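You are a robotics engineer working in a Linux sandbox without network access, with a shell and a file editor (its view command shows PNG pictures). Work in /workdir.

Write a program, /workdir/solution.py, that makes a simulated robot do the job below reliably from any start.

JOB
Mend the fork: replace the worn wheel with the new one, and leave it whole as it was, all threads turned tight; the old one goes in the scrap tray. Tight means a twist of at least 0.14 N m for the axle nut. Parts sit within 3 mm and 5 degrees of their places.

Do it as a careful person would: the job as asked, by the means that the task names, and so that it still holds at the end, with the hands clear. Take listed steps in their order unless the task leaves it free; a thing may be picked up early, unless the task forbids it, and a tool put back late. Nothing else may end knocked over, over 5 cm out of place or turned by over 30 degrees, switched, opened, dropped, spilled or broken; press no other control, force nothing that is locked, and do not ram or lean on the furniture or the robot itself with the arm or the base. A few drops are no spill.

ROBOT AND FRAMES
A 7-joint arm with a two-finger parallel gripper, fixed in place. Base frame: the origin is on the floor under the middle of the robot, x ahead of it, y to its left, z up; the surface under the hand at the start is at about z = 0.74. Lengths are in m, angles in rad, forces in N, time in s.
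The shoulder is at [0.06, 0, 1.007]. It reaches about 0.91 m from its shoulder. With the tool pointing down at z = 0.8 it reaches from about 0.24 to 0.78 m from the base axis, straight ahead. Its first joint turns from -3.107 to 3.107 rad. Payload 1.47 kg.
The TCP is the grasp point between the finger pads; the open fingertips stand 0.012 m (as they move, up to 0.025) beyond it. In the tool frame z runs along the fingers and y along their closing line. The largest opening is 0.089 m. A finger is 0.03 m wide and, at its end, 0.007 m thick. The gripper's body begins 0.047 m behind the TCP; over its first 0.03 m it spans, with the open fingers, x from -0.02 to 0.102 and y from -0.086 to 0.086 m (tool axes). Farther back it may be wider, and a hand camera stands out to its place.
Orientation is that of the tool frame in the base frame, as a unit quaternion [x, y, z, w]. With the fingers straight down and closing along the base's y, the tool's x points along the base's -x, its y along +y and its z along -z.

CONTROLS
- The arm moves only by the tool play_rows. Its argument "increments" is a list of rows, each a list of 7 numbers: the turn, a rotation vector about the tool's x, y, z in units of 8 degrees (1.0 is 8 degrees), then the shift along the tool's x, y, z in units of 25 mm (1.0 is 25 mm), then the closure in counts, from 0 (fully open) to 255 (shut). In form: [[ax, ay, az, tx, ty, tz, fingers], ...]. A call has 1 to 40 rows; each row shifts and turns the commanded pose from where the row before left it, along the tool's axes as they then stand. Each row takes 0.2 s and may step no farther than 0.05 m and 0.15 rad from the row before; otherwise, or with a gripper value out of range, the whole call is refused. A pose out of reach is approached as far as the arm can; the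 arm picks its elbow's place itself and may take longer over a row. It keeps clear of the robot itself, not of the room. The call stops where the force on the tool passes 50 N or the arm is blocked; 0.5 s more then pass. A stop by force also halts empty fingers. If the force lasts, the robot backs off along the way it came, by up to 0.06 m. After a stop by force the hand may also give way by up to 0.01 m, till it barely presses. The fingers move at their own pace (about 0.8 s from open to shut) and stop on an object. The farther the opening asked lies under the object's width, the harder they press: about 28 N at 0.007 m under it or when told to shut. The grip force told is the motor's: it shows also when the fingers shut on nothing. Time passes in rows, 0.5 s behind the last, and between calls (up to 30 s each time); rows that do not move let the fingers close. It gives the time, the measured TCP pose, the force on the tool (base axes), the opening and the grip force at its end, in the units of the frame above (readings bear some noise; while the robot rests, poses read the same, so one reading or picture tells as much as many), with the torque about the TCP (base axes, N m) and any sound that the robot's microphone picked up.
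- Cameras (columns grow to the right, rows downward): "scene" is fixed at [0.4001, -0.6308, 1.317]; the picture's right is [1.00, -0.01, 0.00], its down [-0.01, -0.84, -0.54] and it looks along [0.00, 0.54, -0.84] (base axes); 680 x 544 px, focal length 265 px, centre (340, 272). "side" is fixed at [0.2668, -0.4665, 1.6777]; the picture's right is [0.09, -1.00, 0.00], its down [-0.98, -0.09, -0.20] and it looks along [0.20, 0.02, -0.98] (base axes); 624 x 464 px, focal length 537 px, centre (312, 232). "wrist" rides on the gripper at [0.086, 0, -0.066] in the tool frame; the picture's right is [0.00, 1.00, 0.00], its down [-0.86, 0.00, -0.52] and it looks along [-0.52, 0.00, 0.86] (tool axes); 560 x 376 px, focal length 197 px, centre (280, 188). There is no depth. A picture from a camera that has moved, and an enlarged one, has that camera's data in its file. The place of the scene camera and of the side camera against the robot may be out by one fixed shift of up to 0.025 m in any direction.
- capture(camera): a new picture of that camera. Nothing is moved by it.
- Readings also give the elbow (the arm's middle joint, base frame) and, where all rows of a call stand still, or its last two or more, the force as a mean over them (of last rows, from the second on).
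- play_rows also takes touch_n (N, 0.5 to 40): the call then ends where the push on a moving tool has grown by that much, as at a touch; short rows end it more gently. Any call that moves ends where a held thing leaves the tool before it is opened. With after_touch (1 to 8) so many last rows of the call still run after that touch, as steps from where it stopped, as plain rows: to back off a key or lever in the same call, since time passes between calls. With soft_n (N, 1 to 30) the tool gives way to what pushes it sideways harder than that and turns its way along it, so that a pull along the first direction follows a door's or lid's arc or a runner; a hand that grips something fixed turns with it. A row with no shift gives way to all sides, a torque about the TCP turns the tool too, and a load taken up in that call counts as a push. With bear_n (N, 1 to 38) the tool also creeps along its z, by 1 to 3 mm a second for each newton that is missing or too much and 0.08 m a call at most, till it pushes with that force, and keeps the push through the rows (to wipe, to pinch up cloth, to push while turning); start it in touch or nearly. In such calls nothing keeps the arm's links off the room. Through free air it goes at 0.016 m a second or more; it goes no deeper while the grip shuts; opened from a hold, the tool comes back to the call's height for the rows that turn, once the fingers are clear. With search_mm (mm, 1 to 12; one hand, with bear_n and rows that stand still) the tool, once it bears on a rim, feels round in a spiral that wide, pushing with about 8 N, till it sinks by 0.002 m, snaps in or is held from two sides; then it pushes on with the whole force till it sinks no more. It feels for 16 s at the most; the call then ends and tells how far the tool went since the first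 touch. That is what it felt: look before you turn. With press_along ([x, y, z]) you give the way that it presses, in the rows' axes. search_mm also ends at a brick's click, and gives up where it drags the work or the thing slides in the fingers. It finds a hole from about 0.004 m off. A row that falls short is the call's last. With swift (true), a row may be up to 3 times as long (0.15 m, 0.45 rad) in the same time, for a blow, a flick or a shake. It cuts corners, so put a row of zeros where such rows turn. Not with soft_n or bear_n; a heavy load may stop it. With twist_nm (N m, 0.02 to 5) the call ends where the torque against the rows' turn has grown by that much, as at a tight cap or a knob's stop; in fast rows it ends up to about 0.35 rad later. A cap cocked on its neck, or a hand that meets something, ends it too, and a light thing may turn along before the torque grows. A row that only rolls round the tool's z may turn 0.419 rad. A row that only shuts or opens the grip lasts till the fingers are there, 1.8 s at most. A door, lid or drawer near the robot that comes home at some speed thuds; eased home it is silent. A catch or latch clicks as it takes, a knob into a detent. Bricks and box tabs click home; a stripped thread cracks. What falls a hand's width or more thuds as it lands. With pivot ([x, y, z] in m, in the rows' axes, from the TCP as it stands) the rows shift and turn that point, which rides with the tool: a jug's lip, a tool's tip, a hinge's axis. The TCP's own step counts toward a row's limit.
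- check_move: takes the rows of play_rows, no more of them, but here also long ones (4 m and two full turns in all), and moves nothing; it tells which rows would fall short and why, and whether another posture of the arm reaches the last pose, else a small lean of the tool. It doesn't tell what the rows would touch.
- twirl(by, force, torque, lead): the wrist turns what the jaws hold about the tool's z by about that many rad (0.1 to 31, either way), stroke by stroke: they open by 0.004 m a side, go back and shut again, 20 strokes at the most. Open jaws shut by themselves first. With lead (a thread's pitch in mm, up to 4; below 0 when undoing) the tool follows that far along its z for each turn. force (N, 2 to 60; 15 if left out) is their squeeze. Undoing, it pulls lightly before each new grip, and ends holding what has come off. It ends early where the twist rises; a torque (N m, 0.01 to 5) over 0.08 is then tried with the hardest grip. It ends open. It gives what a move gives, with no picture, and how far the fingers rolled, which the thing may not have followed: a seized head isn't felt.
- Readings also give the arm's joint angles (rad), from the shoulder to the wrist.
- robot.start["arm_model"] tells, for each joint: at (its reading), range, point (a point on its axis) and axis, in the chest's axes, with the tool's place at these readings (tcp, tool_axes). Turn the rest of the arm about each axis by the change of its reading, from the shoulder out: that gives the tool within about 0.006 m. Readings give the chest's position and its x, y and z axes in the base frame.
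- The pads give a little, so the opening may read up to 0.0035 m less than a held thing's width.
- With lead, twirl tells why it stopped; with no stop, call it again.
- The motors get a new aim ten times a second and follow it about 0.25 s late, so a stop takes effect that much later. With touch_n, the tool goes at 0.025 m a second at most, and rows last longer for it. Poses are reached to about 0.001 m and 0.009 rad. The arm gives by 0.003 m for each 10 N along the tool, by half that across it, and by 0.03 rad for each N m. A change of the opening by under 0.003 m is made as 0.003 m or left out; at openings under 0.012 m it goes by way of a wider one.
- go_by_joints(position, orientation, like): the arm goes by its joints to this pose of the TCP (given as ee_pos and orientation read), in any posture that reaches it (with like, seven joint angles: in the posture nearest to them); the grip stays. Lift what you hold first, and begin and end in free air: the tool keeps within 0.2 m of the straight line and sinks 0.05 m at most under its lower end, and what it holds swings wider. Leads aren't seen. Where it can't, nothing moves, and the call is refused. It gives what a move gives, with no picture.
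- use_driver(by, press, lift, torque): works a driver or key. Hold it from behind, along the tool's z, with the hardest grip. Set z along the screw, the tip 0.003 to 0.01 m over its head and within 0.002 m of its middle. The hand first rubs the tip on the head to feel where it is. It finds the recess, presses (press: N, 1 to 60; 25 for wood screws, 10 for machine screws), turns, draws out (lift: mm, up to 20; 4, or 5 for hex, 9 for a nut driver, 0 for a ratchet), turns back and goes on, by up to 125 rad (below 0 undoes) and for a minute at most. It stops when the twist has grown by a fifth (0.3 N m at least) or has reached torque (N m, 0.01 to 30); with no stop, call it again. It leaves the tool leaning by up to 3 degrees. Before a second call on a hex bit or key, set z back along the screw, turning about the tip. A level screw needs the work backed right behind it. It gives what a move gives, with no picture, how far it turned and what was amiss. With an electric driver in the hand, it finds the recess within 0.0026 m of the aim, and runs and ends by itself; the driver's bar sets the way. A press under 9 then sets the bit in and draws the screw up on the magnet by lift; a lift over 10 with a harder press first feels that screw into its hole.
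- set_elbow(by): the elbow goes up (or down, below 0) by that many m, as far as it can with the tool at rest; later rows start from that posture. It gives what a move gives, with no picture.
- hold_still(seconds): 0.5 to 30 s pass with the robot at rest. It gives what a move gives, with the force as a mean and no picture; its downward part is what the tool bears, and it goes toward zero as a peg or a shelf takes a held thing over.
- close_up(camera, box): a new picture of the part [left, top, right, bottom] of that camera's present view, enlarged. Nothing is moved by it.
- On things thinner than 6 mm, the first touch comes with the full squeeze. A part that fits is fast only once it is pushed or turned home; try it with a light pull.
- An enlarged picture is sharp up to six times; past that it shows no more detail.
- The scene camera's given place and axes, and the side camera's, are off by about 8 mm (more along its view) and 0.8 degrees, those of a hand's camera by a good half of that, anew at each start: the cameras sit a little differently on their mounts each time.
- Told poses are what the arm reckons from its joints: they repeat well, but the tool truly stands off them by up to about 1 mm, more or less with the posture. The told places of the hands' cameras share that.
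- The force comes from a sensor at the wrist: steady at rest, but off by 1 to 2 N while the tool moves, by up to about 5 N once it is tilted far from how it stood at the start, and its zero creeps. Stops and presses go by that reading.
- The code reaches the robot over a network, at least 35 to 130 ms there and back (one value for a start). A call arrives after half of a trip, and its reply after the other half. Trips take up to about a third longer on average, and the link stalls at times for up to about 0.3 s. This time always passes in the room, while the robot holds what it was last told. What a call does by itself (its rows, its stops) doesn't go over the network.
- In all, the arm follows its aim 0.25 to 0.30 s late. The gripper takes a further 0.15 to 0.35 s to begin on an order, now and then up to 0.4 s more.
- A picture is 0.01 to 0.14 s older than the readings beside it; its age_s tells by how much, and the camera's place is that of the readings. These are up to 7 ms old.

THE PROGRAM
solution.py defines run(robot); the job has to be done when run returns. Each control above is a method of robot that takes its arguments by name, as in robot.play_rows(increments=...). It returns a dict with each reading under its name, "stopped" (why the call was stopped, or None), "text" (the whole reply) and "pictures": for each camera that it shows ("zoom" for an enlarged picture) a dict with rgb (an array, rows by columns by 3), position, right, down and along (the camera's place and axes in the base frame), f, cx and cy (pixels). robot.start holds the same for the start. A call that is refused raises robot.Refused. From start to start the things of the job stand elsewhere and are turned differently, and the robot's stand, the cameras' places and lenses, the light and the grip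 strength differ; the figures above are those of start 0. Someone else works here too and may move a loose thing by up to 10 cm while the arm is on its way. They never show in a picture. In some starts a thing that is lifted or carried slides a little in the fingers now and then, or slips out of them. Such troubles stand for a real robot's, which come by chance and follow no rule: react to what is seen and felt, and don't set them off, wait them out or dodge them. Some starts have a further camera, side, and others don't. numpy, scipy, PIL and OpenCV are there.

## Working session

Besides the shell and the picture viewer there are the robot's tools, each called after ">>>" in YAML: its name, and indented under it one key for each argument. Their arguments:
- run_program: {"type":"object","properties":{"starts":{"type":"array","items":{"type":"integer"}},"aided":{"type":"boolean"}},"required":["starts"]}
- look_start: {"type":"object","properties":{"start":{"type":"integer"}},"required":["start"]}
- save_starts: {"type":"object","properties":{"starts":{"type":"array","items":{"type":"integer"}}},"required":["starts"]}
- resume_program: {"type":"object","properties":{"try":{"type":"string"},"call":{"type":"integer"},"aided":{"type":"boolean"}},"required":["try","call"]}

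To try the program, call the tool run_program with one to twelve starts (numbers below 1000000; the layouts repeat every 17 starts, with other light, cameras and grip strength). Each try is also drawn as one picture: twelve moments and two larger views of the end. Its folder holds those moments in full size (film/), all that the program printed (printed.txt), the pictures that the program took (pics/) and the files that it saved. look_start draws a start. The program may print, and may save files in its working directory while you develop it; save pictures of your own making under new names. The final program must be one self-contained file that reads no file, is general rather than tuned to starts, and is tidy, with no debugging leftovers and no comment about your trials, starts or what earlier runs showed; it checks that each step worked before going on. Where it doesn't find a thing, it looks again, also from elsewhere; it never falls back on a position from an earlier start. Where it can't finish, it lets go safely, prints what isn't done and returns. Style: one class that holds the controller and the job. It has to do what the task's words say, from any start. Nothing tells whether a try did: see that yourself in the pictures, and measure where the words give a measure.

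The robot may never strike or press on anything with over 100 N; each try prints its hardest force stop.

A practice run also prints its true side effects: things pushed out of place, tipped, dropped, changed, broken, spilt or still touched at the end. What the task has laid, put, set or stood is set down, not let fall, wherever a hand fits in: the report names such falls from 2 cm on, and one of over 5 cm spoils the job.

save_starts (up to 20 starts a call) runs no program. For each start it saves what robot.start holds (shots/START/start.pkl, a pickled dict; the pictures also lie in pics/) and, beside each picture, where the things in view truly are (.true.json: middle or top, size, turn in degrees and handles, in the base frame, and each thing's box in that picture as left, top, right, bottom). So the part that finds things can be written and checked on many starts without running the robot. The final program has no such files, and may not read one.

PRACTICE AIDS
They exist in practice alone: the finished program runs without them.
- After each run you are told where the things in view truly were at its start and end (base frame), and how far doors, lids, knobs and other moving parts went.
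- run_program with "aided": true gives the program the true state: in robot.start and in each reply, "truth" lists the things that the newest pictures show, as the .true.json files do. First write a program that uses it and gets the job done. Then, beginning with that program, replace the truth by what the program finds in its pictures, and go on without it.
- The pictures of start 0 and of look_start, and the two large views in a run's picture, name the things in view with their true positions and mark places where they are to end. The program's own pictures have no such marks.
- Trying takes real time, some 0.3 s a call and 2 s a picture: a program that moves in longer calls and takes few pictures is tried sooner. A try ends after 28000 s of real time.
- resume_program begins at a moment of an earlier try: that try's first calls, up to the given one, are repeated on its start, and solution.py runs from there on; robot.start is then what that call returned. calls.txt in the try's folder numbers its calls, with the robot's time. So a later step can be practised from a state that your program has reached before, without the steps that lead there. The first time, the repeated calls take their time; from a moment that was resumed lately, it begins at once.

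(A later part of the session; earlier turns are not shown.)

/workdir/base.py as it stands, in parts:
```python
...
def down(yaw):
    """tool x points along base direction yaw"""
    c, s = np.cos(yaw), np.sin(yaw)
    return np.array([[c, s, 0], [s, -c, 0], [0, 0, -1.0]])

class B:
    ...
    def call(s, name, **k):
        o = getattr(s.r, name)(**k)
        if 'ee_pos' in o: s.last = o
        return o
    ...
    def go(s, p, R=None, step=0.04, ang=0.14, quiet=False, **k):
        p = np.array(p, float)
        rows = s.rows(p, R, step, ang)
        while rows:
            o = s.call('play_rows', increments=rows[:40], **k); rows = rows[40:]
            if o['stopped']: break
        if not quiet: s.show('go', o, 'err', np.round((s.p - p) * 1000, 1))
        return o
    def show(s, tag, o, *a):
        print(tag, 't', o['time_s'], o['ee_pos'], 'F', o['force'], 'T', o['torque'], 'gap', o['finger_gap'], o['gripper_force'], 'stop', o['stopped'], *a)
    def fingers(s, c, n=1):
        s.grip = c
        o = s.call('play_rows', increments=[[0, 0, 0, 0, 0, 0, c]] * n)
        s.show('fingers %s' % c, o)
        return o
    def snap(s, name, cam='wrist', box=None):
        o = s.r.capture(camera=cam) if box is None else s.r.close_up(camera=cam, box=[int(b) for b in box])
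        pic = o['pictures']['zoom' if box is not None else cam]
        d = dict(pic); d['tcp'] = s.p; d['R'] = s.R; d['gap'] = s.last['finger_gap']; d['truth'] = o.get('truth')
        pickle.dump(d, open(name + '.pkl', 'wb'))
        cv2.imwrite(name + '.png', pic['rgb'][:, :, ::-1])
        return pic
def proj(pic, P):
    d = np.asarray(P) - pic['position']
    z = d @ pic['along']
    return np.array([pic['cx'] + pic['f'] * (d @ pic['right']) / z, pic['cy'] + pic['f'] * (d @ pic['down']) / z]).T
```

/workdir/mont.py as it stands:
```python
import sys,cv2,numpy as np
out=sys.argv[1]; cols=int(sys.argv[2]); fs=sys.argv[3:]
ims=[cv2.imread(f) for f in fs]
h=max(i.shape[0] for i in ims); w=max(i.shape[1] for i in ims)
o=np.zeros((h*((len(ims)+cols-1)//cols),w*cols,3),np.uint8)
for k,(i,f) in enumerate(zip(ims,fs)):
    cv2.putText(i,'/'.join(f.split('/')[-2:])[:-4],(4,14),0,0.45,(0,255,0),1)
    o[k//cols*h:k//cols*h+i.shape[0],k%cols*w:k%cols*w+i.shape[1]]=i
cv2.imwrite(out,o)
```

View /workdir/my/m.png

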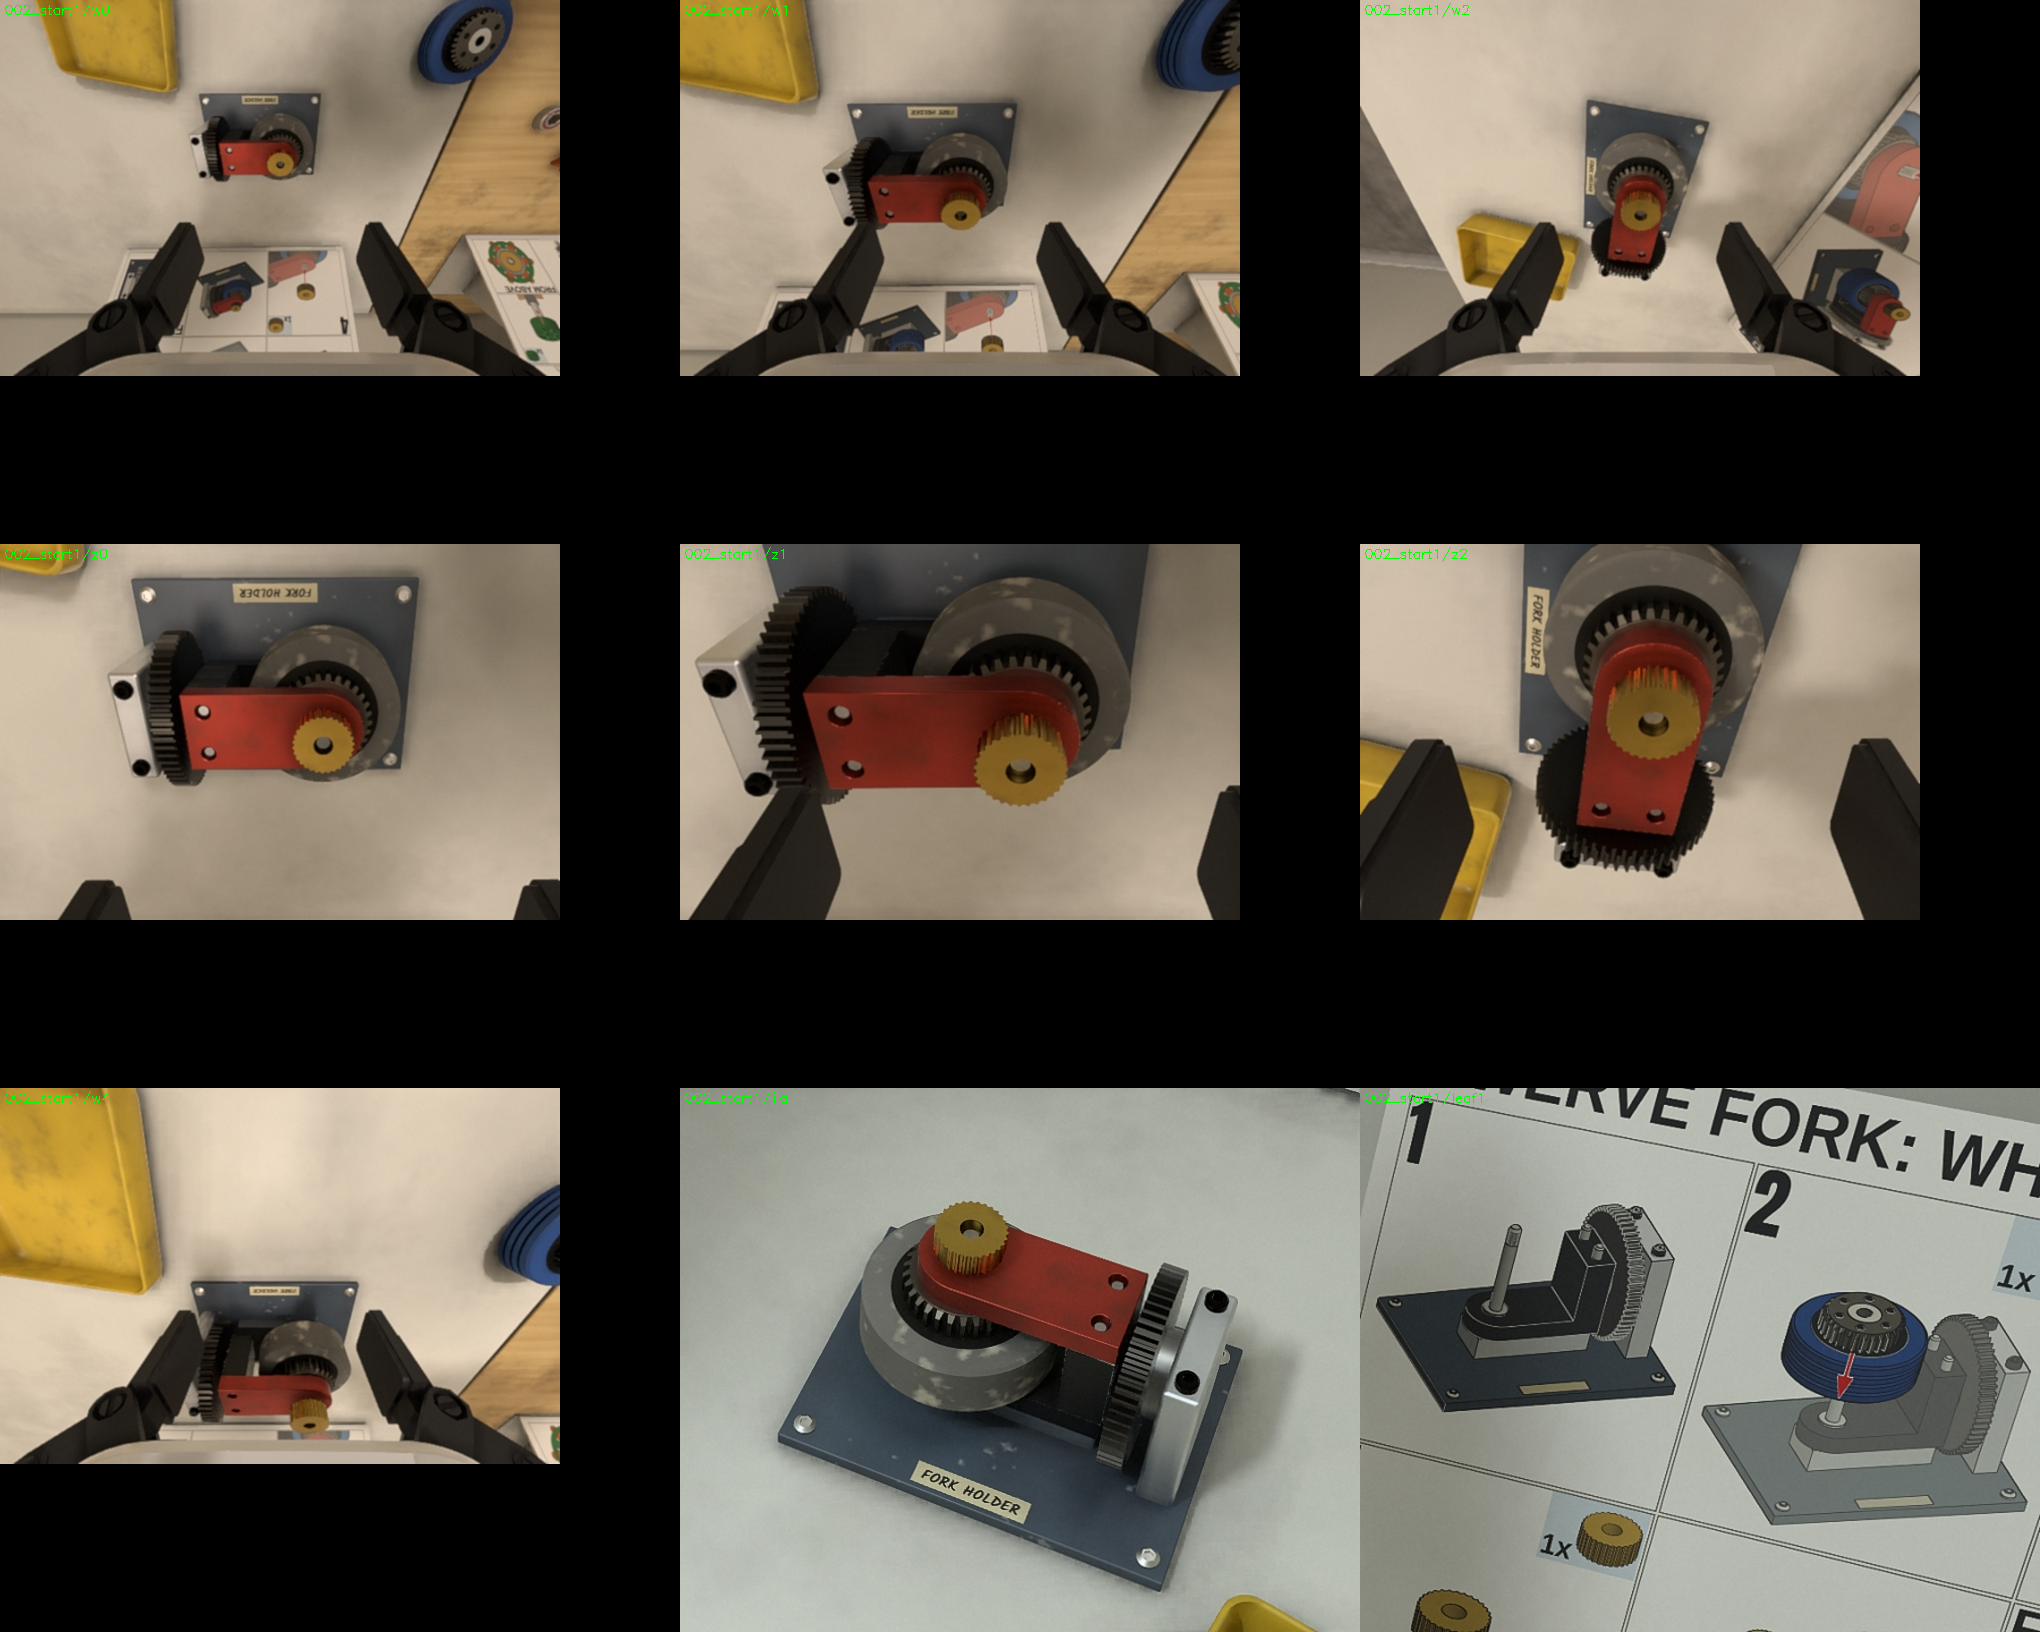

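```bash
cd /workdir; cat >> base.py <<'EOF'
def wrap(a): return (a + np.pi) % (2 * np.pi) - np.pi
def radial(p): return np.arctan2(p[1], p[0] - 0.06)
def _fly(s, p, yaw, step=0.04):
    p = np.array(p, float); p0, R0 = s.p, s.R
    y0 = np.arctan2(R0[1, 0], R0[0, 0])
    j7 = s.last['joint angles'][6]
    w0 = -j7 + wrap(y0 - radial(p0) + j7)
    w1 = wrap(yaw - radial(p))
    turn = w1 - w0 + wrap(radial(p) - radial(p0))
    n = int(max(1, np.ceil(np.linalg.norm(p - p0) / step), np.ceil(abs(turn) / 0.14)))
    rows = []; Rp, pp = R0, p0
    for i in range(1, n + 1):
        Ri = down(y0 + turn * i / n); pi = p0 + (p - p0) * i / n
        rows.append([float(x) for x in [*(Rot.from_matrix(Rp.T @ Ri).as_rotvec() / np.radians(8)), *(Rp.T @ (pi - pp) / 0.025), s.grip]])
        Rp, pp = Ri, pi
    while rows:
        o = s.call('play_rows', increments=rows[:40]); rows = rows[40:]
        if o['stopped']: break
    s.show('fly', o, 'err', np.round((s.p - p) * 1000, 1), o['joint angles'])
    return o
B.fly = _fly
def _zoom(s, name, P, half=60):
    c = s.r.start['pictures']['wrist']; R0 = Rot.from_quat(s.r.start['orientation']).as_matrix()
    T = s.R @ R0.T
    pic = dict(position=s.p + T @ (c['position'] - np.array(s.r.start['ee_pos'])), right=T @ c['right'], down=T @ c['down'], along=T @ c['along'], f=c['f'], cx=c['cx'], cy=c['cy'])
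    u, v = proj(pic, P); hv = half * 376 / 560
    u = np.clip(u, half, 560 - half); v = np.clip(v, hv, 376 - hv)
    return s.snap(name, 'wrist', [u - half, v - hv, u + half, v + hv])
B.zoom = _zoom
def _szoom(s, name, P, half=55, cam='scene'):
    c = s.r.start['pictures'][cam]; H, W = c['rgb'].shape[:2]
    u, v = proj(c, P); hv = half * H / W
    u = np.clip(u, half, W - half); v = np.clip(v, hv, H - hv)
    return s.snap(name, cam, [u - half, v - hv, u + half, v + hv])
B.szoom = _szoom
def truth(o):
    t = o.get('truth')
    t = t['things'] if isinstance(t, dict) and 'things' in t else t
    return {x['name']: x for x in t if 'centre' in x}
EOF
cat > e2.py <<'EOF'
def run(robot):
    b = B(robot)
    print(robot.start['truth'])
    A = np.array([0.47,-0.37,0.824]); Y=np.pi/2
    b.fly([0.34,-0.33,0.9],Y)
    for c in [0,40,80,120,160,200,255]:
        b.fingers(c)
        b.go([0.34,-0.33,0.772],down(Y))
        o=b.go([0.34,-0.33,0.745],down(Y),step=0.002,touch_n=3)
        o=b.call('hold_still',seconds=0.5); b.show('hold',o,o['mean force'])
        b.go([0.34,-0.33,0.79],down(Y))
    b.go([0.34,-0.33,0.9],down(Y))
    b.fingers(130)
    b.fly([0.47,-0.37,0.9],Y)
    b.go([0.47,-0.37,0.844],down(Y))
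    b.go([0.47,-0.37,0.844],down(Y))
    b.zoom('a',A,70)
    b.fingers(195)
    o=b.call('hold_still',seconds=0.5); b.show('hold',o,o['mean force'])
    b.zoom('b',A,70); b.szoom('bs',A)
    for k in range(4):
        o=b.call('twirl',by=-6.28,force=30,lead=-1.25); print(o['text'])
        b.szoom('c%d'%k,A)
EOF
cat base.py e2.py > solution.py
```

```text
(no output)
```

>>> run_program:
  starts: [1]
  aided: true

```text
start 1: the program ran to its end; ended at 205 s after 54 calls; force stops 0; side effects: none; picture: runs/003_start1/film.png
truly, at the start (base frame, m): new wheel middle [0.366, -0.179, 0.757], turned 135.0 degrees; red fork leg middle [0.47, -0.392, 0.812], turned -90.0 degrees; axle nut middle [0.47, -0.37, 0.824], turned -90.0 degrees; worn wheel middle [0.47, -0.37, 0.789], turned -90.0 degrees; scrap tray top [0.336, -0.537, 0.744], turned -101.0 degrees; roller bearing middle [0.445, -0.02, 0.744], turned 71.0 degrees; shaft nut middle [0.36, -0.015, 0.747], turned -90.0 degrees; orange star wheel middle [0.495, 0.055, 0.747], turned 2.0 degrees; belt pulley middle [0.375, 0.065, 0.748], turned -90.0 degrees; roller shaft middle [0.46, 0.18, 0.83], turned -90.0 degrees
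truly, at the end (base frame, m): new wheel middle [0.366, -0.179, 0.757], turned 135.0 degrees; red fork leg middle [0.47, -0.392, 0.812], turned -90.0 degrees; axle nut middle [0.47, -0.37, 0.829], turned -98.0 degrees; worn wheel middle [0.47, -0.37, 0.789], turned -90.0 degrees; scrap tray top [0.336, -0.537, 0.744], turned -101.0 degrees; scrap tray middle [0.336, -0.537, 0.754], turned -101.0 degrees; fork leaflet middle [0.781, -0.459, 0.873], turned -89.0 degrees; roller bearing middle [0.445, -0.02, 0.744], turned 71.0 degrees; shaft nut middle [0.36, -0.015, 0.747], turned -90.0 degrees; orange star wheel middle [0.495, 0.055, 0.747], turned 2.0 degrees
-0.4, 0.1] T [0.05, 0.05, 0.0] gap 0.0435 0.0 stop None
fly t 55.3 [0.4706, -0.3701, 0.9006] F [0.6, -1.1, 0.8] T [0.14, 0.08, -0.01] gap 0.0435 0.1 stop None err [ 0.6 -0.1  0.6] [-0.464, 0.353, -0.304, 1.798, 0.122, 1.011, -2.382]
go t 56.3 [0.4693, -0.3707, 0.8435] F [0.3, -0.1, 0.1] T [0.01, 0.04, 0.0] gap 0.0435 0.0 stop None err [-0.7 -0.7 -0.5]
go t 57.1 [0.4705, -0.3695, 0.8448] F [0.3, 0.1, 0.3] T [-0.02, 0.05, -0.01] gap 0.0435 0.0 stop None err [0.5 0.5 0.8]
fingers 195 t 59.2 [0.4701, -0.3694, 0.8438] F [0.3, 0.1, 0.0] T [-0.02, 0.06, -0.01] gap 0.0258 16.2 stop None
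hold t 60.4 [0.4701, -0.3694, 0.8438] F [0.5, 0.1, 0.2] T [-0.02, 0.08, 0.0] gap 0.0258 16.4 stop None [0.32, 0.05, 0.07]
time_s: 102.7
ee_pos: [0.4702, -0.3705, 0.8451]
orientation: [0.71, 0.705, 0.0, -0.001]
force: [0.4, 0.0, -0.5]
mean force: [0.37, 0.14, -0.28]
torque: [-0.01, 0.07, 0.0]
finger_gap: 0.0388
gripper_force: 0.0
joint angles: [-0.628, 0.415, -0.119, 1.861, 0.063, 0.873, -2.34]
elbow: [0.1909, -0.1031, 1.2539]
chest position: [0.0001, -0.0001, 1.0069]
chest axes: [[1.0, 0.0, 0.0], [0.0, 1.0, 0.0], [0.0, 0.0, 1.0]]
fingers rolled: -6.283
strokes: 4
time_s: 137.0
ee_pos: [0.4703, -0.3703, 0.8465]
orientation: [0.709, 0.705, -0.003, 0.0]
force: [0.5, 0.1, -0.2]
mean force: [0.46, 0.02, -0.07]
torque: [-0.03, 0.08, 0.0]
finger_gap: 0.0388
gripper_force: 0.0
joint angles: [-0.703, 0.41, -0.033, 1.861, 0.01, 0.873, -2.306]
elbow: [0.1849, -0.108, 1.2549]
chest position: [0.0001, -0.0001, 1.0069]
chest axes: [[1.0, 0.0, 0.0], [0.0, 1.0, 0.0], [0.0, 0.0, 1.0]]
fingers rolled: -6.283
strokes: 3
time_s: 170.3
ee_pos: [0.47, -0.37, 0.8485]
orientation: [0.711, 0.703, -0.001, 0.003]
force: [0.4, -0.3, 0.1]
mean force: [0.52, -0.41, 0.21]
torque: [0.05, 0.07, -0.01]
finger_gap: 0.0388
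gripper_force: 0.0
joint angles: [-0.744, 0.401, 0.012, 1.869, -0.009, 0.864, -2.286]
elbow: [0.1799, -0.1099, 1.2559]
chest position: [0.0001, -0.0001, 1.0069]
chest axes: [[1.0, 0.0, 0.0], [0.0, 1.0, 0.0], [0.0, 0.0, 1.0]]
fingers rolled: -6.283
strokes: 3
time_s: 204.5
ee_pos: [0.4699, -0.3699, 0.8496]
orientation: [0.713, 0.701, 0.004, 0.002]
force: [0.3, -0.3, 0.1]
mean force: [0.46, -0.48, 0.04]
torque: [0.05, 0.04, 0.0]
finger_gap: 0.0388
gripper_force: 0.1
joint angles: [-0.771, 0.4, 0.038, 1.868, -0.009, 0.869, -2.286]
elbow: [0.1779, -0.1121, 1.2558]
chest position: [0.0001, -0.0001, 1.0069]
chest axes: [[1.0, 0.0, 0.0], [0.0, 1.0, 0.0], [0.0, 0.0, 1.0]]
fingers rolled: -6.283
strokes: 3
```

```bash
cd /workdir; R=$(ls -d runs/* | tail -1); echo $R; cat $R/printed.txt | grep -v '^chest\|^elbow' | cut -c1-400
```

```text
runs/003_start1
[{'name': 'new wheel', 'centre': [0.366, -0.179, 0.757], 'size': [0.076, 0.076, 0.035], 'yaw': 135.0, 'tilt': 0, 'foot_top_z': [0.74, 0.775]}, {'name': 'red fork leg', 'centre': [0.47, -0.392, 0.812], 'size': [0.08, 0.036, 0.01], 'yaw': -90.0, 'tilt': 1, 'foot_top_z': [0.806, 0.817]}, {'name': 'axle nut', 'centre': [0.47, -0.37, 0.824], 'size': [0.026, 0.026, 0.013], 'yaw': -90.0, 'tilt': 0, 'foot
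fly t 7.4 [0.3396, -0.3301, 0.9007] F [0.3, -0.3, 0.1] T [0.04, 0.04, 0.0] gap 0.0887 0.0 stop None err [-0.4 -0.1  0.7] [-0.464, -0.04, -0.4, 2.285, -0.021, 0.895, -2.421]
fingers 0 t 8.2 [0.3398, -0.33, 0.9011] F [0.6, -0.3, 0.3] T [0.05, 0.09, 0.01] gap 0.0887 0.1 stop None
go t 9.7 [0.3411, -0.3306, 0.7717] F [0.4, -0.5, 0.2] T [0.06, 0.05, 0.0] gap 0.0887 0.1 stop None err [ 1.1 -0.6 -0.3]
go t 12.7 [0.3398, -0.3301, 0.7523] F [0.3, -0.1, 0.8] T [-0.01, 0.11, 0.01] gap 0.0887 0.1 stop stopped in row 12: the force on the tool changed by as much as was asked; the commanded pose now lies on the row's line, as far along as the tool got err [-0.2 -0.1  7.3]
hold t 13.8 [0.3399, -0.33, 0.7524] F [0.1, -0.1, 0.2] T [0.0, 0.04, 0.01] gap 0.0887 0.2 stop None [0.27, -0.13, 0.43]
go t 14.6 [0.3398, -0.3296, 0.7897] F [0.5, 0.6, -0.1] T [-0.09, 0.08, 0.0] gap 0.0887 0.0 stop None err [-0.2  0.4 -0.3]
fingers 40 t 15.8 [0.3401, -0.3298, 0.7899] F [0.5, 0.3, 0.1] T [-0.06, 0.07, 0.0] gap 0.0748 0.0 stop None
go t 16.6 [0.3397, -0.33, 0.7715] F [0.4, 0.1, -0.2] T [0.0, 0.05, 0.0] gap 0.0748 0.0 stop None err [-0.3  0.  -0.5]
go t 19.2 [0.3398, -0.3299, 0.7574] F [0.0, 0.3, 0.3] T [-0.01, 0.06, -0.01] gap 0.0751 0.5 stop stopped in row 10: the force on the tool changed by as much as was asked; the commanded pose now lies on the row's line, as far along as the tool got err [-0.2  0.1 12.4]
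hold t 20.3 [0.3398, -0.3299, 0.7574] F [0.1, 0.2, 0.5] T [0.02, 0.04, -0.01] gap 0.0748 0.0 stop None [0.17, 0.24, 0.4]
go t 21.1 [0.3396, -0.3295, 0.7898] F [0.6, 0.7, -0.3] T [-0.1, 0.09, 0.0] gap 0.0748 0.0 stop None err [-0.4  0.5 -0.2]
fingers 80 t 22.6 [0.3395, -0.3297, 0.7898] F [0.5, 0.1, -0.2] T [-0.02, 0.08, 0.01] gap 0.0609 0.0 stop None
go t 23.4 [0.3398, -0.3311, 0.7725] F [-0.1, 0.1, 0.0] T [-0.03, -0.01, 0.0] gap 0.0609 0.1 stop None err [-0.2 -1.1  0.5]
go t 25.5 [0.3413, -0.33, 0.7611] F [0.0, 0.0, 0.7] T [0.0, 0.04, -0.01] gap 0.0612 0.0 stop stopped in row 8: the force on the tool changed by as much as was asked; the commanded pose now lies on the row's line, as far along as the tool got err [ 1.3  0.  16.1]
hold t 26.6 [0.3403, -0.3301, 0.7611] F [0.3, -0.2, 0.0] T [0.03, 0.05, 0.0] gap 0.0609 0.0 stop None [0.26, -0.14, 0.4]
go t 27.7 [0.3399, -0.3296, 0.7895] F [-0.2, -0.2, 0.0] T [0.03, -0.03, 0.0] gap 0.0609 0.1 stop None err [-0.1  0.4 -0.5]
fingers 120 t 28.9 [0.3398, -0.3298, 0.7896] F [0.3, -0.1, 0.2] T [0.01, 0.04, 0.0] gap 0.0469 0.1 stop None
go t 29.9 [0.3408, -0.33, 0.7726] F [0.6, 0.6, 0.0] T [-0.1, 0.07, 0.0] gap 0.0469 0.0 stop None err [0.8 0.  0.6]
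go t 31.8 [0.3407, -0.3301, 0.7636] F [0.1, -0.1, 0.7] T [0.04, 0.06, 0.0] gap 0.0469 0.2 stop stopped in row 7: the force on the tool changed by as much as was asked; the commanded pose now lies on the row's line, as far along as the tool got err [ 0.7 -0.1 18.6]
hold t 32.9 [0.3407, -0.3302, 0.7636] F [0.0, 0.3, 0.7] T [-0.02, 0.02, 0.0] gap 0.0469 0.0 stop None [0.11, -0.02, 0.7]
go t 33.7 [0.3393, -0.3297, 0.7896] F [0.5, -0.1, -0.2] T [0.0, 0.08, -0.01] gap 0.0469 0.1 stop None err [-0.7  0.3 -0.4]
fingers 160 t 35.0 [0.3394, -0.3299, 0.7895] F [0.4, 0.0, -0.1] T [0.0, 0.07, 0.0] gap 0.0326 0.1 stop None
go t 35.9 [0.3405, -0.3304, 0.7723] F [0.4, -0.5, 0.3] T [0.06, 0.06, 0.0] gap 0.0326 0.0 stop None err [ 0.5 -0.4  0.3]
go t 37.6 [0.3407, -0.3296, 0.765] F [0.2, 0.0, 0.5] T [0.04, 0.03, 0.0] gap 0.0326 0.2 stop stopped in row 6: the force on the tool changed by as much as was asked; the commanded pose now lies on the row's line, as far along as the tool got err [ 0.7  0.4 20. ]
hold t 38.7 [0.3407, -0.3297, 0.765] F [-0.1, -0.1, 0.3] T [0.03, -0.02, 0.0] gap 0.0326 0.0 stop None [0.09, 0.2, 0.27]
go t 39.5 [0.3391, -0.3303, 0.7894] F [-0.1, 0.0, -0.4] T [0.0, 0.0, -0.01] gap 0.0326 0.0 stop None err [-0.9 -0.3 -0.6]
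fingers 200 t 40.8 [0.3394, -0.3305, 0.7895] F [-0.2, 0.0, 0.0] T [0.0, -0.02, -0.01] gap 0.0187 0.1 stop None
go t 41.6 [0.3399, -0.33, 0.7723] F [0.1, 0.0, 0.4] T [0.0, 0.02, 0.0] gap 0.0187 0.0 stop None err [-0.1  0.   0.3]
go t 43.4 [0.3399, -0.3296, 0.7654] F [0.3, 0.0, 0.8] T [0.03, 0.08, -0.01] gap 0.0187 0.5 stop stopped in row 6: the force on the tool changed by as much as was asked; the commanded pose now lies on the row's line, as far along as the tool got err [-0.1  0.4 20.4]
hold t 44.5 [0.3399, -0.3297, 0.7654] F [-0.1, -0.1, 0.5] T [0.02, 0.01, 0.0] gap 0.0187 0.0 stop None [0.18, -0.07, 0.63]
go t 45.3 [0.3397, -0.3293, 0.7902] F [-0.2, -0.4, -0.2] T [0.06, -0.02, 0.0] gap 0.0187 0.1 stop None err [-0.3  0.7  0.2]
fingers 255 t 46.8 [0.3399, -0.3294, 0.7902] F [0.3, -0.2, 0.3] T [0.02, 0.05, 0.0] gap 0.0 22.6 stop None
go t 47.6 [0.3404, -0.3302, 0.7719] F [0.6, 0.3, 0.6] T [-0.05, 0.09, 0.01] gap 0.0 22.5 stop None err [ 0.4 -0.2 -0.1]
go t 49.3 [0.3403, -0.3302, 0.7644] F [0.3, -0.5, 0.6] T [0.05, 0.03, 0.0] gap 0.0 22.5 stop stopped in row 6: the force on the tool changed by as much as was asked; the commanded pose now lies on the row's line, as far along as the tool got err [ 0.3 -0.2 19.4]
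hold t 50.4 [0.3403, -0.3302, 0.7644] F [0.6, -0.3, 0.4] T [0.02, 0.07, 0.0] gap 0.0 22.8 stop None [0.41, -0.45, 0.4]
go t 51.2 [0.34, -0.33, 0.7904] F [0.2, 0.0, -0.3] T [-0.02, 0.03, -0.01] gap 0.0 22.3 stop None err [0.  0.  0.4]
go t 52.5 [0.3397, -0.33, 0.8994] F [0.0, -0.7, -0.5] T [0.1, 0.0, -0.01] gap 0.0 22.3 stop None err [-0.3  0.  -0.6]
fingers 130 t 53.9 [0.3401, -0.3301, 0.8996] F [0.3, -0.4, 0.1] T [0.05, 0.05, 0.0] gap 0.0435 0.0 stop None
fly t 55.3 [0.4706, -0.3701, 0.9006] F [0.6, -1.1, 0.8] T [0.14, 0.08, -0.01] gap 0.0435 0.1 stop None err [ 0.6 -0.1  0.6] [-0.464, 0.353, -0.304, 1.798, 0.122, 1.011, -2.382]
go t 56.3 [0.4693, -0.3707, 0.8435] F [0.3, -0.1, 0.1] T [0.01, 0.04, 0.0] gap 0.0435 0.0 stop None err [-0.7 -0.7 -0.5]
go t 57.1 [0.4705, -0.3695, 0.8448] F [0.3, 0.1, 0.3] T [-0.02, 0.05, -0.01] gap 0.0435 0.0 stop None err [0.5 0.5 0.8]
fingers 195 t 59.2 [0.4701, -0.3694, 0.8438] F [0.3, 0.1, 0.0] T [-0.02, 0.06, -0.01] gap 0.0258 16.2 stop None
hold t 60.4 [0.4701, -0.3694, 0.8438] F [0.5, 0.1, 0.2] T [-0.02, 0.08, 0.0] gap 0.0258 16.4 stop None [0.32, 0.05, 0.07]
time_s: 102.7
ee_pos: [0.4702, -0.3705, 0.8451]
orientation: [0.71, 0.705, 0.0, -0.001]
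force: [0.4, 0.0, -0.5]
mean force: [0.37, 0.14, -0.28]
torque: [-0.01, 0.07, 0.0]
finger_gap: 0.0388
gripper_force: 0.0
joint angles: [-0.628, 0.415, -0.119, 1.861, 0.063, 0.873, -2.34]
fingers rolled: -6.283
strokes: 4
time_s: 137.0
ee_pos: [0.4703, -0.3703, 0.8465]
orientation: [0.709, 0.705, -0.003, 0.0]
force: [0.5, 0.1, -0.2]
mean force: [0.46, 0.02, -0.07]
torque: [-0.03, 0.08, 0.0]
finger_gap: 0.0388
gripper_force: 0.0
joint angles: [-0.703, 0.41, -0.033, 1.861, 0.01, 0.873, -2.306]
fingers rolled: -6.283
strokes: 3
time_s: 170.3
ee_pos: [0.47, -0.37, 0.8485]
orientation: [0.711, 0.703, -0.001, 0.003]
force: [0.4, -0.3, 0.1]
mean force: [0.52, -0.41, 0.21]
torque: [0.05, 0.07, -0.01]
finger_gap: 0.0388
gripper_force: 0.0
joint angles: [-0.744, 0.401, 0.012, 1.869, -0.009, 0.864, -2.286]
fingers rolled: -6.283
strokes: 3
time_s: 204.5
ee_pos: [0.4699, -0.3699, 0.8496]
orientation: [0.713, 0.701, 0.004, 0.002]
force: [0.3, -0.3, 0.1]
mean force: [0.46, -0.48, 0.04]
torque: [0.05, 0.04, 0.0]
finger_gap: 0.0388
gripper_force: 0.1
joint angles: [-0.771, 0.4, 0.038, 1.868, -0.009, 0.869, -2.286]
fingers rolled: -6.283
strokes: 3
```

```bash
cd /workdir; cat > e3.py <<'EOF'
def run(robot):
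    b = B(robot); b.grip=143
    A = np.array([0.47,-0.37,0.824]); Y=np.pi/2
    for k in range(2):
        o=b.call('twirl',by=-25,force=30,lead=-1.25); print(o['text'][o['text'].find('chest axes')+60:]); b.show('tw',o,truth(o)['axle nut'])
        if o['finger_gap']<0.03: break
    b.grip=202
    b.szoom('c',A)
    b.go(b.p+[0,0,0.03])
    b.szoom('d',A)
    print(truth(b.call('capture',camera='scene'))['axle nut'])
    R=b.R
    for d in [[0.2,0,0]]*6+[[-0.2,0,0]]*6+[[0,0.5,0]]*4+[[0,-0.5,0]]*4+[[0,0,0]]*3+[[0,0,0.3]]*4:
        p0=b.p
        o=b.call('play_rows',increments=[[0,0,0,*[float(x) for x in R.T@np.array(d)/25],b.grip]])
        print(d,np.round((b.p-p0)*1000,1),o['orientation'])
EOF
cat base.py e3.py > solution.py
```

```text
(no output)
```

>>> resume_program:
  try: "003_start1"
  call: 54
  aided: true

```text
start 1: the program crashed; ended at 280 s after 1 calls; force stops 0; side effects: sf nut is still touched; picture: runs/004_start1/film.png
truly, at the start (base frame, m): new wheel middle [0.366, -0.179, 0.757], turned 135.0 degrees; red fork leg middle [0.47, -0.392, 0.812], turned -90.0 degrees; axle nut middle [0.47, -0.37, 0.824], turned -90.0 degrees; worn wheel middle [0.47, -0.37, 0.789], turned -90.0 degrees; scrap tray top [0.336, -0.537, 0.744], turned -101.0 degrees; roller bearing middle [0.445, -0.02, 0.744], turned 71.0 degrees; shaft nut middle [0.36, -0.015, 0.747], turned -90.0 degrees; orange star wheel middle [0.495, 0.055, 0.747], turned 2.0 degrees; belt pulley middle [0.375, 0.065, 0.748], turned -90.0 degrees; roller shaft middle [0.46, 0.18, 0.83], turned -90.0 degrees
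truly, at the end (base frame, m): new wheel middle [0.366, -0.179, 0.757], turned 135.0 degrees; red fork leg middle [0.47, -0.392, 0.812], turned -90.0 degrees; axle nut middle [0.47, -0.37, 0.836], turned 112.0 degrees; worn wheel middle [0.47, -0.37, 0.789], turned -90.0 degrees; scrap tray top [0.336, -0.537, 0.744], turned -101.0 degrees; scrap tray middle [0.336, -0.537, 0.754], turned -101.0 degrees; fork leaflet middle [0.781, -0.459, 0.873], turned -89.0 degrees; roller bearing middle [0.445, -0.02, 0.744], turned 71.0 degrees; shaft nut middle [0.36, -0.015, 0.747], turned -90.0 degrees; orange star wheel middle [0.495, 0.055, 0.747], turned 2.0 degrees
0]]
fingers rolled: -16.232
strokes: 6
stopped: it has come off its thread and is still held
tw t 279.7 [0.4698, -0.37, 0.8579] F [0.4, -0.3, -0.2] T [0.05, 0.06, 0.0] gap 0.0255 27.7 stop it has come off its thread and is still held {'name': 'axle nut', 'centre': [0.47, -0.37, 0.836], 'size': [0.026, 0.026, 0.013], 'yaw': 112.0, 'tilt': 1, 'foot_top_z': [0.83, 0.843]}
Traceback (most recent call last):
  File "solution.py", line 102, in run
    b.szoom('c',A)
    ~~~~~~~^^^^^^^
  File "solution.py", line 86, in _szoom
    c = s.r.start['pictures'][cam]; H, W = c['rgb'].shape[:2]
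        ~~~~~~~~~~~~~~~~~~~~~^^^^^
KeyError: 'scene'
```

```bash
cd /workdir; python3 - <<'EOF'
s=open('base.py').read()
s=s.replace("c = s.r.start['pictures']['wrist']; R0 = Rot.from_quat(s.r.start['orientation']).as_matrix()","st = s.cam('wrist'); c = st['pictures']['wrist']; R0 = Rot.from_quat(st['orientation']).as_matrix()")
s=s.replace("np.array(s.r.start['ee_pos'])), right","np.array(st['ee_pos'])), right")
s=s.replace("c = s.r.start['pictures'][cam]; H, W","c = s.cam(cam)['pictures'][cam]; H, W")
s+='''
def _cam(s, cam):
    if not hasattr(s, 'cams'): s.cams = {}
    if cam not in s.cams: s.cams[cam] = s.r.start if cam in s.r.start['pictures'] else s.r.capture(camera=cam)
    return s.cams[cam]
B.cam = _cam
'''
open('base.py','w').write(s)
EOF
cat > e3.py <<'EOF'
def run(robot):
    b = B(robot); b.grip=202
    A = np.array([0.47,-0.37,0.824]); Y=np.pi/2
    b.szoom('c',A)
    b.go(b.p+[0,0,0.03])
    b.szoom('d',A); b.zoom('dw',b.p-[0,0,0.015],60)
    print(truth(b.call('capture',camera='scene'))['axle nut'])
    R=b.R
    for d in [[0.2,0,0]]*6+[[-0.2,0,0]]*6+[[0,0.5,0]]*4+[[0,-0.5,0]]*4+[[0,0,0]]*3+[[0,0,0.3]]*4:
        p0=b.p
        o=b.call('play_rows',increments=[[0,0,0,*[float(x) for x in R.T@np.array(d)/25],b.grip]])
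        print(d,np.round((b.p-p0)*1000,1),o['orientation'],o['finger_gap'],o['gripper_force'])
EOF
cat base.py e3.py > solution.py
```

```text
(no output)
```

>>> resume_program:
  try: "004_start1"
  call: 55
  aided: true

```text
start 1: the program crashed; ended at 281 s after 5 calls; force stops 0; side effects: sf nut is still touched; picture: runs/005_start1/film.png
truly, at the start (base frame, m): new wheel middle [0.366, -0.179, 0.757], turned 135.0 degrees; red fork leg middle [0.47, -0.392, 0.812], turned -90.0 degrees; axle nut middle [0.47, -0.37, 0.824], turned -90.0 degrees; worn wheel middle [0.47, -0.37, 0.789], turned -90.0 degrees; scrap tray top [0.336, -0.537, 0.744], turned -101.0 degrees; roller bearing middle [0.445, -0.02, 0.744], turned 71.0 degrees; shaft nut middle [0.36, -0.015, 0.747], turned -90.0 degrees; orange star wheel middle [0.495, 0.055, 0.747], turned 2.0 degrees; belt pulley middle [0.375, 0.065, 0.748], turned -90.0 degrees; roller shaft middle [0.46, 0.18, 0.83], turned -90.0 degrees
truly, at the end (base frame, m): new wheel middle [0.366, -0.179, 0.757], turned 135.0 degrees; red fork leg middle [0.47, -0.392, 0.812], turned -90.0 degrees; axle nut middle [0.471, -0.37, 0.867], turned 112.0 degrees; worn wheel middle [0.47, -0.37, 0.789], turned -90.0 degrees; scrap tray top [0.336, -0.537, 0.744], turned -101.0 degrees; scrap tray middle [0.336, -0.537, 0.754], turned -101.0 degrees; fork leaflet middle [0.781, -0.459, 0.873], turned -89.0 degrees; roller bearing middle [0.445, -0.02, 0.744], turned 71.0 degrees; shaft nut middle [0.36, -0.015, 0.747], turned -90.0 degrees; orange star wheel middle [0.495, 0.055, 0.747], turned 2.0 degrees
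go t 280.9 [0.4703, -0.3703, 0.8883] F [0.7, -0.4, -0.4] T [0.06, 0.1, 0.0] gap 0.0255 27.5 stop None err [ 0.5 -0.3  0.3]
Traceback (most recent call last):
  File "solution.py", line 106, in run
    b.szoom('d',A); b.zoom('dw',b.p-[0,0,0.015],60)
                    ~~~~~~^^^^^^^^^^^^^^^^^^^^^^^^^
  File "solution.py", line 78, in _zoom
    st = s.cam('wrist'); c = st['pictures']['wrist']; R0 = Rot.from_quat(st['orientation']).as_matrix()
                                                                         ~~^^^^^^^^^^^^^^^
KeyError: 'orientation'
```

```bash
cd /workdir; python3 - <<'EOF'
s=open('base.py').read()
s=s.replace("else s.r.capture(camera=cam)\n    return","else {**s.last, **s.r.capture(camera=cam)}\n    return")
open('base.py','w').write(s)
EOF
cat base.py e3.py > solution.py
```

```text
(no output)
```

>>> resume_program:
  try: "004_start1"
  call: 55
  aided: true

```text
start 1: the program ran to its end; ended at 304 s after 34 calls; force stops 0; side effects: sf nut is still touched; picture: runs/006_start1/film.png
truly, at the start (base frame, m): new wheel middle [0.366, -0.179, 0.757], turned 135.0 degrees; red fork leg middle [0.47, -0.392, 0.812], turned -90.0 degrees; axle nut middle [0.47, -0.37, 0.824], turned -90.0 degrees; worn wheel middle [0.47, -0.37, 0.789], turned -90.0 degrees; scrap tray top [0.336, -0.537, 0.744], turned -101.0 degrees; roller bearing middle [0.445, -0.02, 0.744], turned 71.0 degrees; shaft nut middle [0.36, -0.015, 0.747], turned -90.0 degrees; orange star wheel middle [0.495, 0.055, 0.747], turned 2.0 degrees; belt pulley middle [0.375, 0.065, 0.748], turned -90.0 degrees; roller shaft middle [0.46, 0.18, 0.83], turned -90.0 degrees
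truly, at the end (base frame, m): new wheel middle [0.366, -0.179, 0.757], turned 135.0 degrees; red fork leg middle [0.47, -0.392, 0.812], turned -90.0 degrees; axle nut middle [0.47, -0.37, 0.868], turned 112.0 degrees; worn wheel middle [0.47, -0.37, 0.789], turned -90.0 degrees; scrap tray top [0.336, -0.537, 0.744], turned -101.0 degrees; scrap tray middle [0.336, -0.537, 0.754], turned -101.0 degrees; fork leaflet middle [0.781, -0.459, 0.873], turned -89.0 degrees; roller bearing middle [0.445, -0.02, 0.744], turned 71.0 degrees; shaft nut middle [0.36, -0.015, 0.747], turned -90.0 degrees; orange star wheel middle [0.495, 0.055, 0.747], turned 2.0 degrees
go t 280.9 [0.4703, -0.3703, 0.8883] F [0.7, -0.4, -0.4] T [0.06, 0.1, 0.0] gap 0.0255 27.5 stop None err [ 0.5 -0.3  0.3]
{'name': 'axle nut', 'centre': [0.47, -0.37, 0.866], 'size': [0.026, 0.026, 0.013], 'yaw': 112.0, 'tilt': 1, 'foot_top_z': [0.86, 0.873]}
[0.2, 0, 0] [-0.3  0.1 -0.5] [0.503, 0.864, 0.002, 0.004] 0.0255 28.0
[0.2, 0, 0] [0.  0.  0.1] [0.503, 0.864, 0.002, 0.004] 0.0255 27.9
[0.2, 0, 0] [0. 0. 0.] [0.503, 0.864, 0.002, 0.004] 0.0255 28.2
[0.2, 0, 0] [ 1.2  0.5 -0.1] [0.503, 0.864, 0.002, 0.004] 0.0255 27.5
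[0.2, 0, 0] [-0.1  0.   0. ] [0.503, 0.864, 0.002, 0.004] 0.0255 28.3
[0.2, 0, 0] [0. 0. 0.] [0.503, 0.864, 0.002, 0.004] 0.0255 27.8
[-0.2, 0, 0] [0. 0. 0.] [0.503, 0.864, 0.002, 0.004] 0.0255 27.8
[-0.2, 0, 0] [0. 0. 0.] [0.503, 0.864, 0.002, 0.004] 0.0255 27.9
[-0.2, 0, 0] [0. 0. 0.] [0.503, 0.864, 0.002, 0.004] 0.0255 27.5
[-0.2, 0, 0] [0. 0. 0.] [0.503, 0.864, 0.002, 0.004] 0.0255 27.8
[-0.2, 0, 0] [-0.9 -0.6 -0.4] [0.503, 0.864, 0.002, 0.004] 0.0255 28.0
[-0.2, 0, 0] [0.1 0.1 0.1] [0.503, 0.864, 0.002, 0.004] 0.0255 27.7
[0, 0.5, 0] [0. 0. 0.] [0.503, 0.864, 0.002, 0.004] 0.0255 28.1
[0, 0.5, 0] [-0.6  0.9  1.4] [0.503, 0.864, 0.002, 0.004] 0.0255 28.3
[0, 0.5, 0] [ 0.  -0.1 -0.1] [0.503, 0.864, 0.002, 0.004] 0.0255 28.0
[0, 0.5, 0] [ 0.5  1.7 -0.4] [0.503, 0.864, 0.002, 0.004] 0.0255 27.5
[0, -0.5, 0] [-0.4 -1.6  0.2] [0.503, 0.864, 0.002, 0.004] 0.0255 28.1
[0, -0.5, 0] [ 0.   0.1 -0.1] [0.503, 0.864, 0.002, 0.004] 0.0255 28.0
[0, -0.5, 0] [0.1 0.  0. ] [0.503, 0.864, 0.002, 0.004] 0.0255 28.2
[0, -0.5, 0] [ 0.3 -0.9 -0.4] [0.503, 0.864, 0.002, 0.004] 0.0255 27.8
[0, 0, 0] [-0.1  0.1 -0.1] [0.503, 0.864, 0.002, 0.004] 0.0255 27.9
[0, 0, 0] [0.1 0.  0. ] [0.503, 0.864, 0.002, 0.004] 0.0255 27.6
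[0, 0, 0] [-0.1  0.   0. ] [0.503, 0.864, 0.002, 0.004] 0.0255 27.6
[0, 0, 0.3] [0. 0. 0.] [0.503, 0.864, 0.002, 0.004] 0.0255 27.9
[0, 0, 0.3] [ 0.2 -0.2  1. ] [0.503, 0.864, 0.002, 0.004] 0.0255 28.1
[0, 0, 0.3] [-0.2  0.1 -0.4] [0.503, 0.864, 0.002, 0.004] 0.0255 28.2
[0, 0, 0.3] [ 0.1 -0.1  0.9] [0.503, 0.864, 0.002, 0.004] 0.0255 27.4
```

```bash
cd /workdir; R=$(ls -d runs/* | tail -1); python3 mont.py my/m.png 3 $R/c.png $R/d.png $R/dw.png
```

```text
(no output)
```

View /workdir/my/m.png

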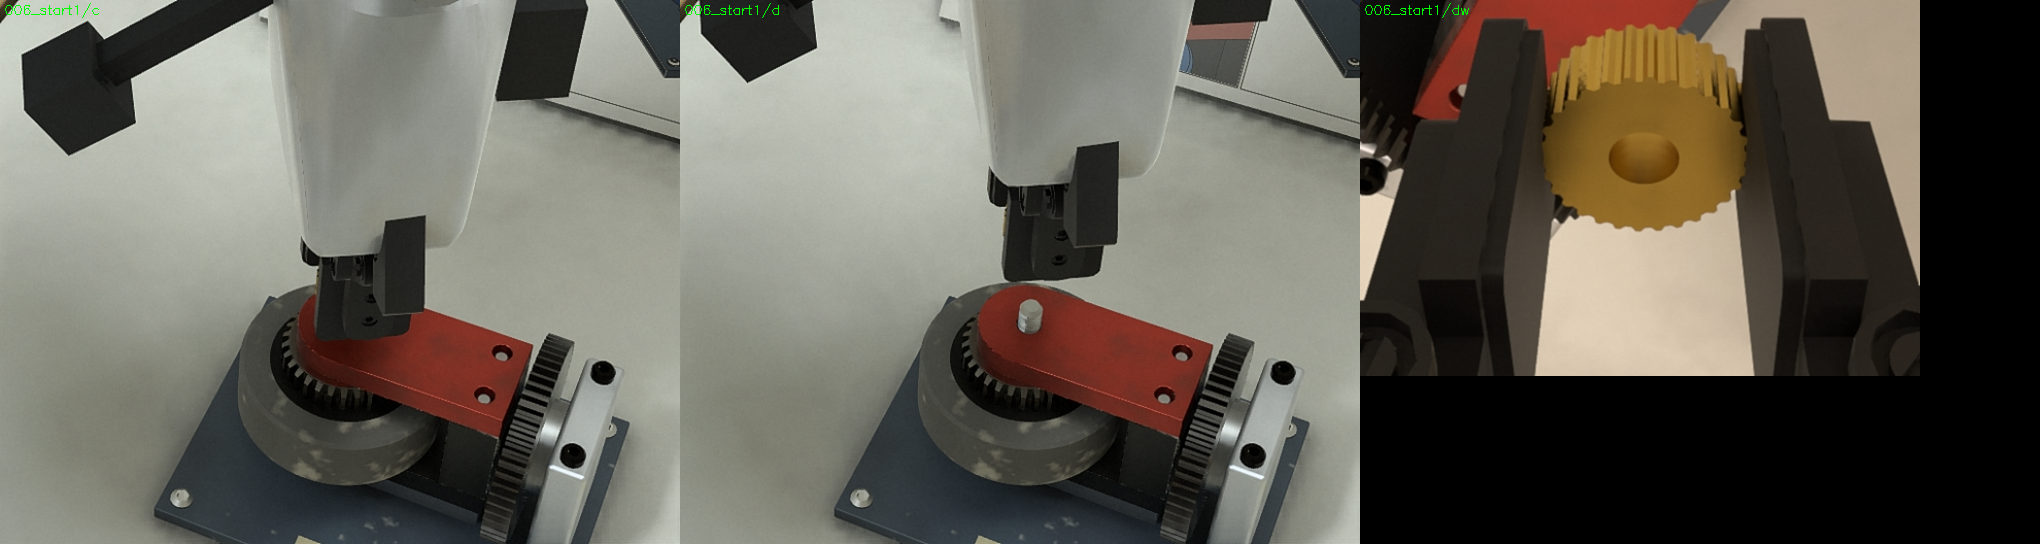

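```bash
cd /workdir; cat >> base.py <<'EOF'
def _sync(s): s.ap, s.aR = s.p, s.R
def _mv(s, p, R=None, step=0.04, ang=0.14, tag='mv', **k):
    if not hasattr(s, 'ap'): _sync(s)
    p = np.array(p, float); p0, R0 = s.ap, s.aR
    if R is None: R = R0
    rv = Rot.from_matrix(R0.T @ R).as_rotvec()
    n = int(max(1, np.ceil(np.linalg.norm(p - p0) / step), np.ceil(np.linalg.norm(rv) / ang)))
    rows = []
    for i in range(n):
        Ri = R0 @ Rot.from_rotvec(rv * i / n).as_matrix()
        rows.append([float(x) for x in [*(rv / n / np.radians(8)), *(Ri.T @ (p - p0) / n / 0.025), s.grip]])
    while rows:
        o = s.call('play_rows', increments=rows[:40], **k); rows = rows[40:]
        if o['stopped']: break
    if o['stopped']:
        d = (p - p0) / max(1e-9, np.linalg.norm(p - p0)); s.ap = p0 + d * ((s.p - p0) @ d); s.aR = R
    else:
        s.ap, s.aR = p, R
        if np.linalg.norm(o['force']) < 4:
            s.ap = p + 0.3 * (s.p - p); s.aR = R @ Rot.from_rotvec(0.3 * Rot.from_matrix(R.T @ s.R).as_rotvec()).as_matrix()
    if tag: print(tag, o['ee_pos'], 'F', o['force'], 'T', o['torque'], 'gap', o['finger_gap'], o['gripper_force'], (o['stopped'] or '')[:50], 'err', np.round((s.p - p) * 1000, 1), o.get('sound', ''))
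    return o
B.mv = _mv; B.sync = _sync
def tip(gap): return float(np.interp(gap, [0, .0187, .0326, .0469, .0609, .0748, .0887], [.0244, .0254, .025, .0236, .0211, .0174, .0123]))
def cnt(gap): return int(round(255 * (1 - gap / 0.0887)))
def _tr(s, *names):
    t = truth(s.call('capture', camera='scene'))
    for n in names: print('   TRUE', n, *([t[n][k] for k in ('centre', 'yaw', 'tilt', 'foot_top_z')] if n in t else ['unseen']))
B.tr = _tr
EOF
cat > e4.py <<'EOF'
def run(robot):
    b = B(robot); b.grip=202
    A = np.array([0.47,-0.37,0.0]); Y=np.pi/2; D=down(Y); z=lambda h: np.array([0,0,h])
    b.mv(b.p+[0,0,0.015])
    N=np.array([0.36,-0.31,0]); L=np.array([0.36,-0.39,0])
    b.mv(N+z(0.873),D); b.mv(N+z(0.78)); b.mv(N+z(0.76),step=0.002,touch_n=2)
    b.fingers(cnt(0.045)); b.mv(N+z(0.88)); b.tr('axle nut')
    b.fingers(cnt(0.056))
    G=A+[0,-0.024,0]
    b.mv(G+z(0.88)); b.zoom('a',A+[0,-0.02,0.817],70)
    b.mv(G+z(0.8075+0.025+0.0005)); b.fingers(cnt(0.028)); b.zoom('b',A+[0,-0.02,0.817],110); b.szoom('bs',A+z(0.8))
    for k in range(4): b.mv(b.ap+z(0.004),step=0.002)
    b.mv(b.ap+z(0.02),step=0.005); b.tr('red fork leg','worn wheel'); b.zoom('c',b.p-z(0.016),110); b.szoom('cs',A+z(0.8))
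    b.mv(L+z(0.87)); b.mv(L+z(0.78)); b.mv(L+z(0.755),step=0.002,touch_n=2)
    b.fingers(cnt(0.056)); b.mv(L+z(0.88)); b.tr('red fork leg'); b.zoom('d',L+z(0.75),60)
    b.fingers(0)
    b.mv(A+z(0.88)); b.zoom('e',A+[0,-0.02,0.8],70)
    b.mv(A+z(0.792),step=0.01); b.zoom('f',A+z(0.8),140)
    b.fingers(cnt(0.068)); b.zoom('g',A+z(0.8),140); b.szoom('gs',A+z(0.8))
    for k in range(4): b.mv(b.ap+z(0.016),step=0.004)
    b.mv(b.ap+z(0.015)); b.tr('worn wheel'); b.szoom('hs',A+z(0.8))
    T=np.array([0.336,-0.537,0])
    b.mv(T+z(0.87),down(np.radians(-11))); b.mv(T+z(0.79)); b.mv(T+z(0.755),step=0.002,touch_n=3)
    b.fingers(0); b.mv(T+z(0.88),step=0.02); b.tr('worn wheel','scrap tray'); b.szoom('is',T+z(0.76))
    b.mv(A+z(0.87),D); b.zoom('j',A+[0,-0.02,0.81],60); b.szoom('js',A+z(0.8),40)
EOF
cat base.py e4.py > solution.py
```

```text
(no output)
```

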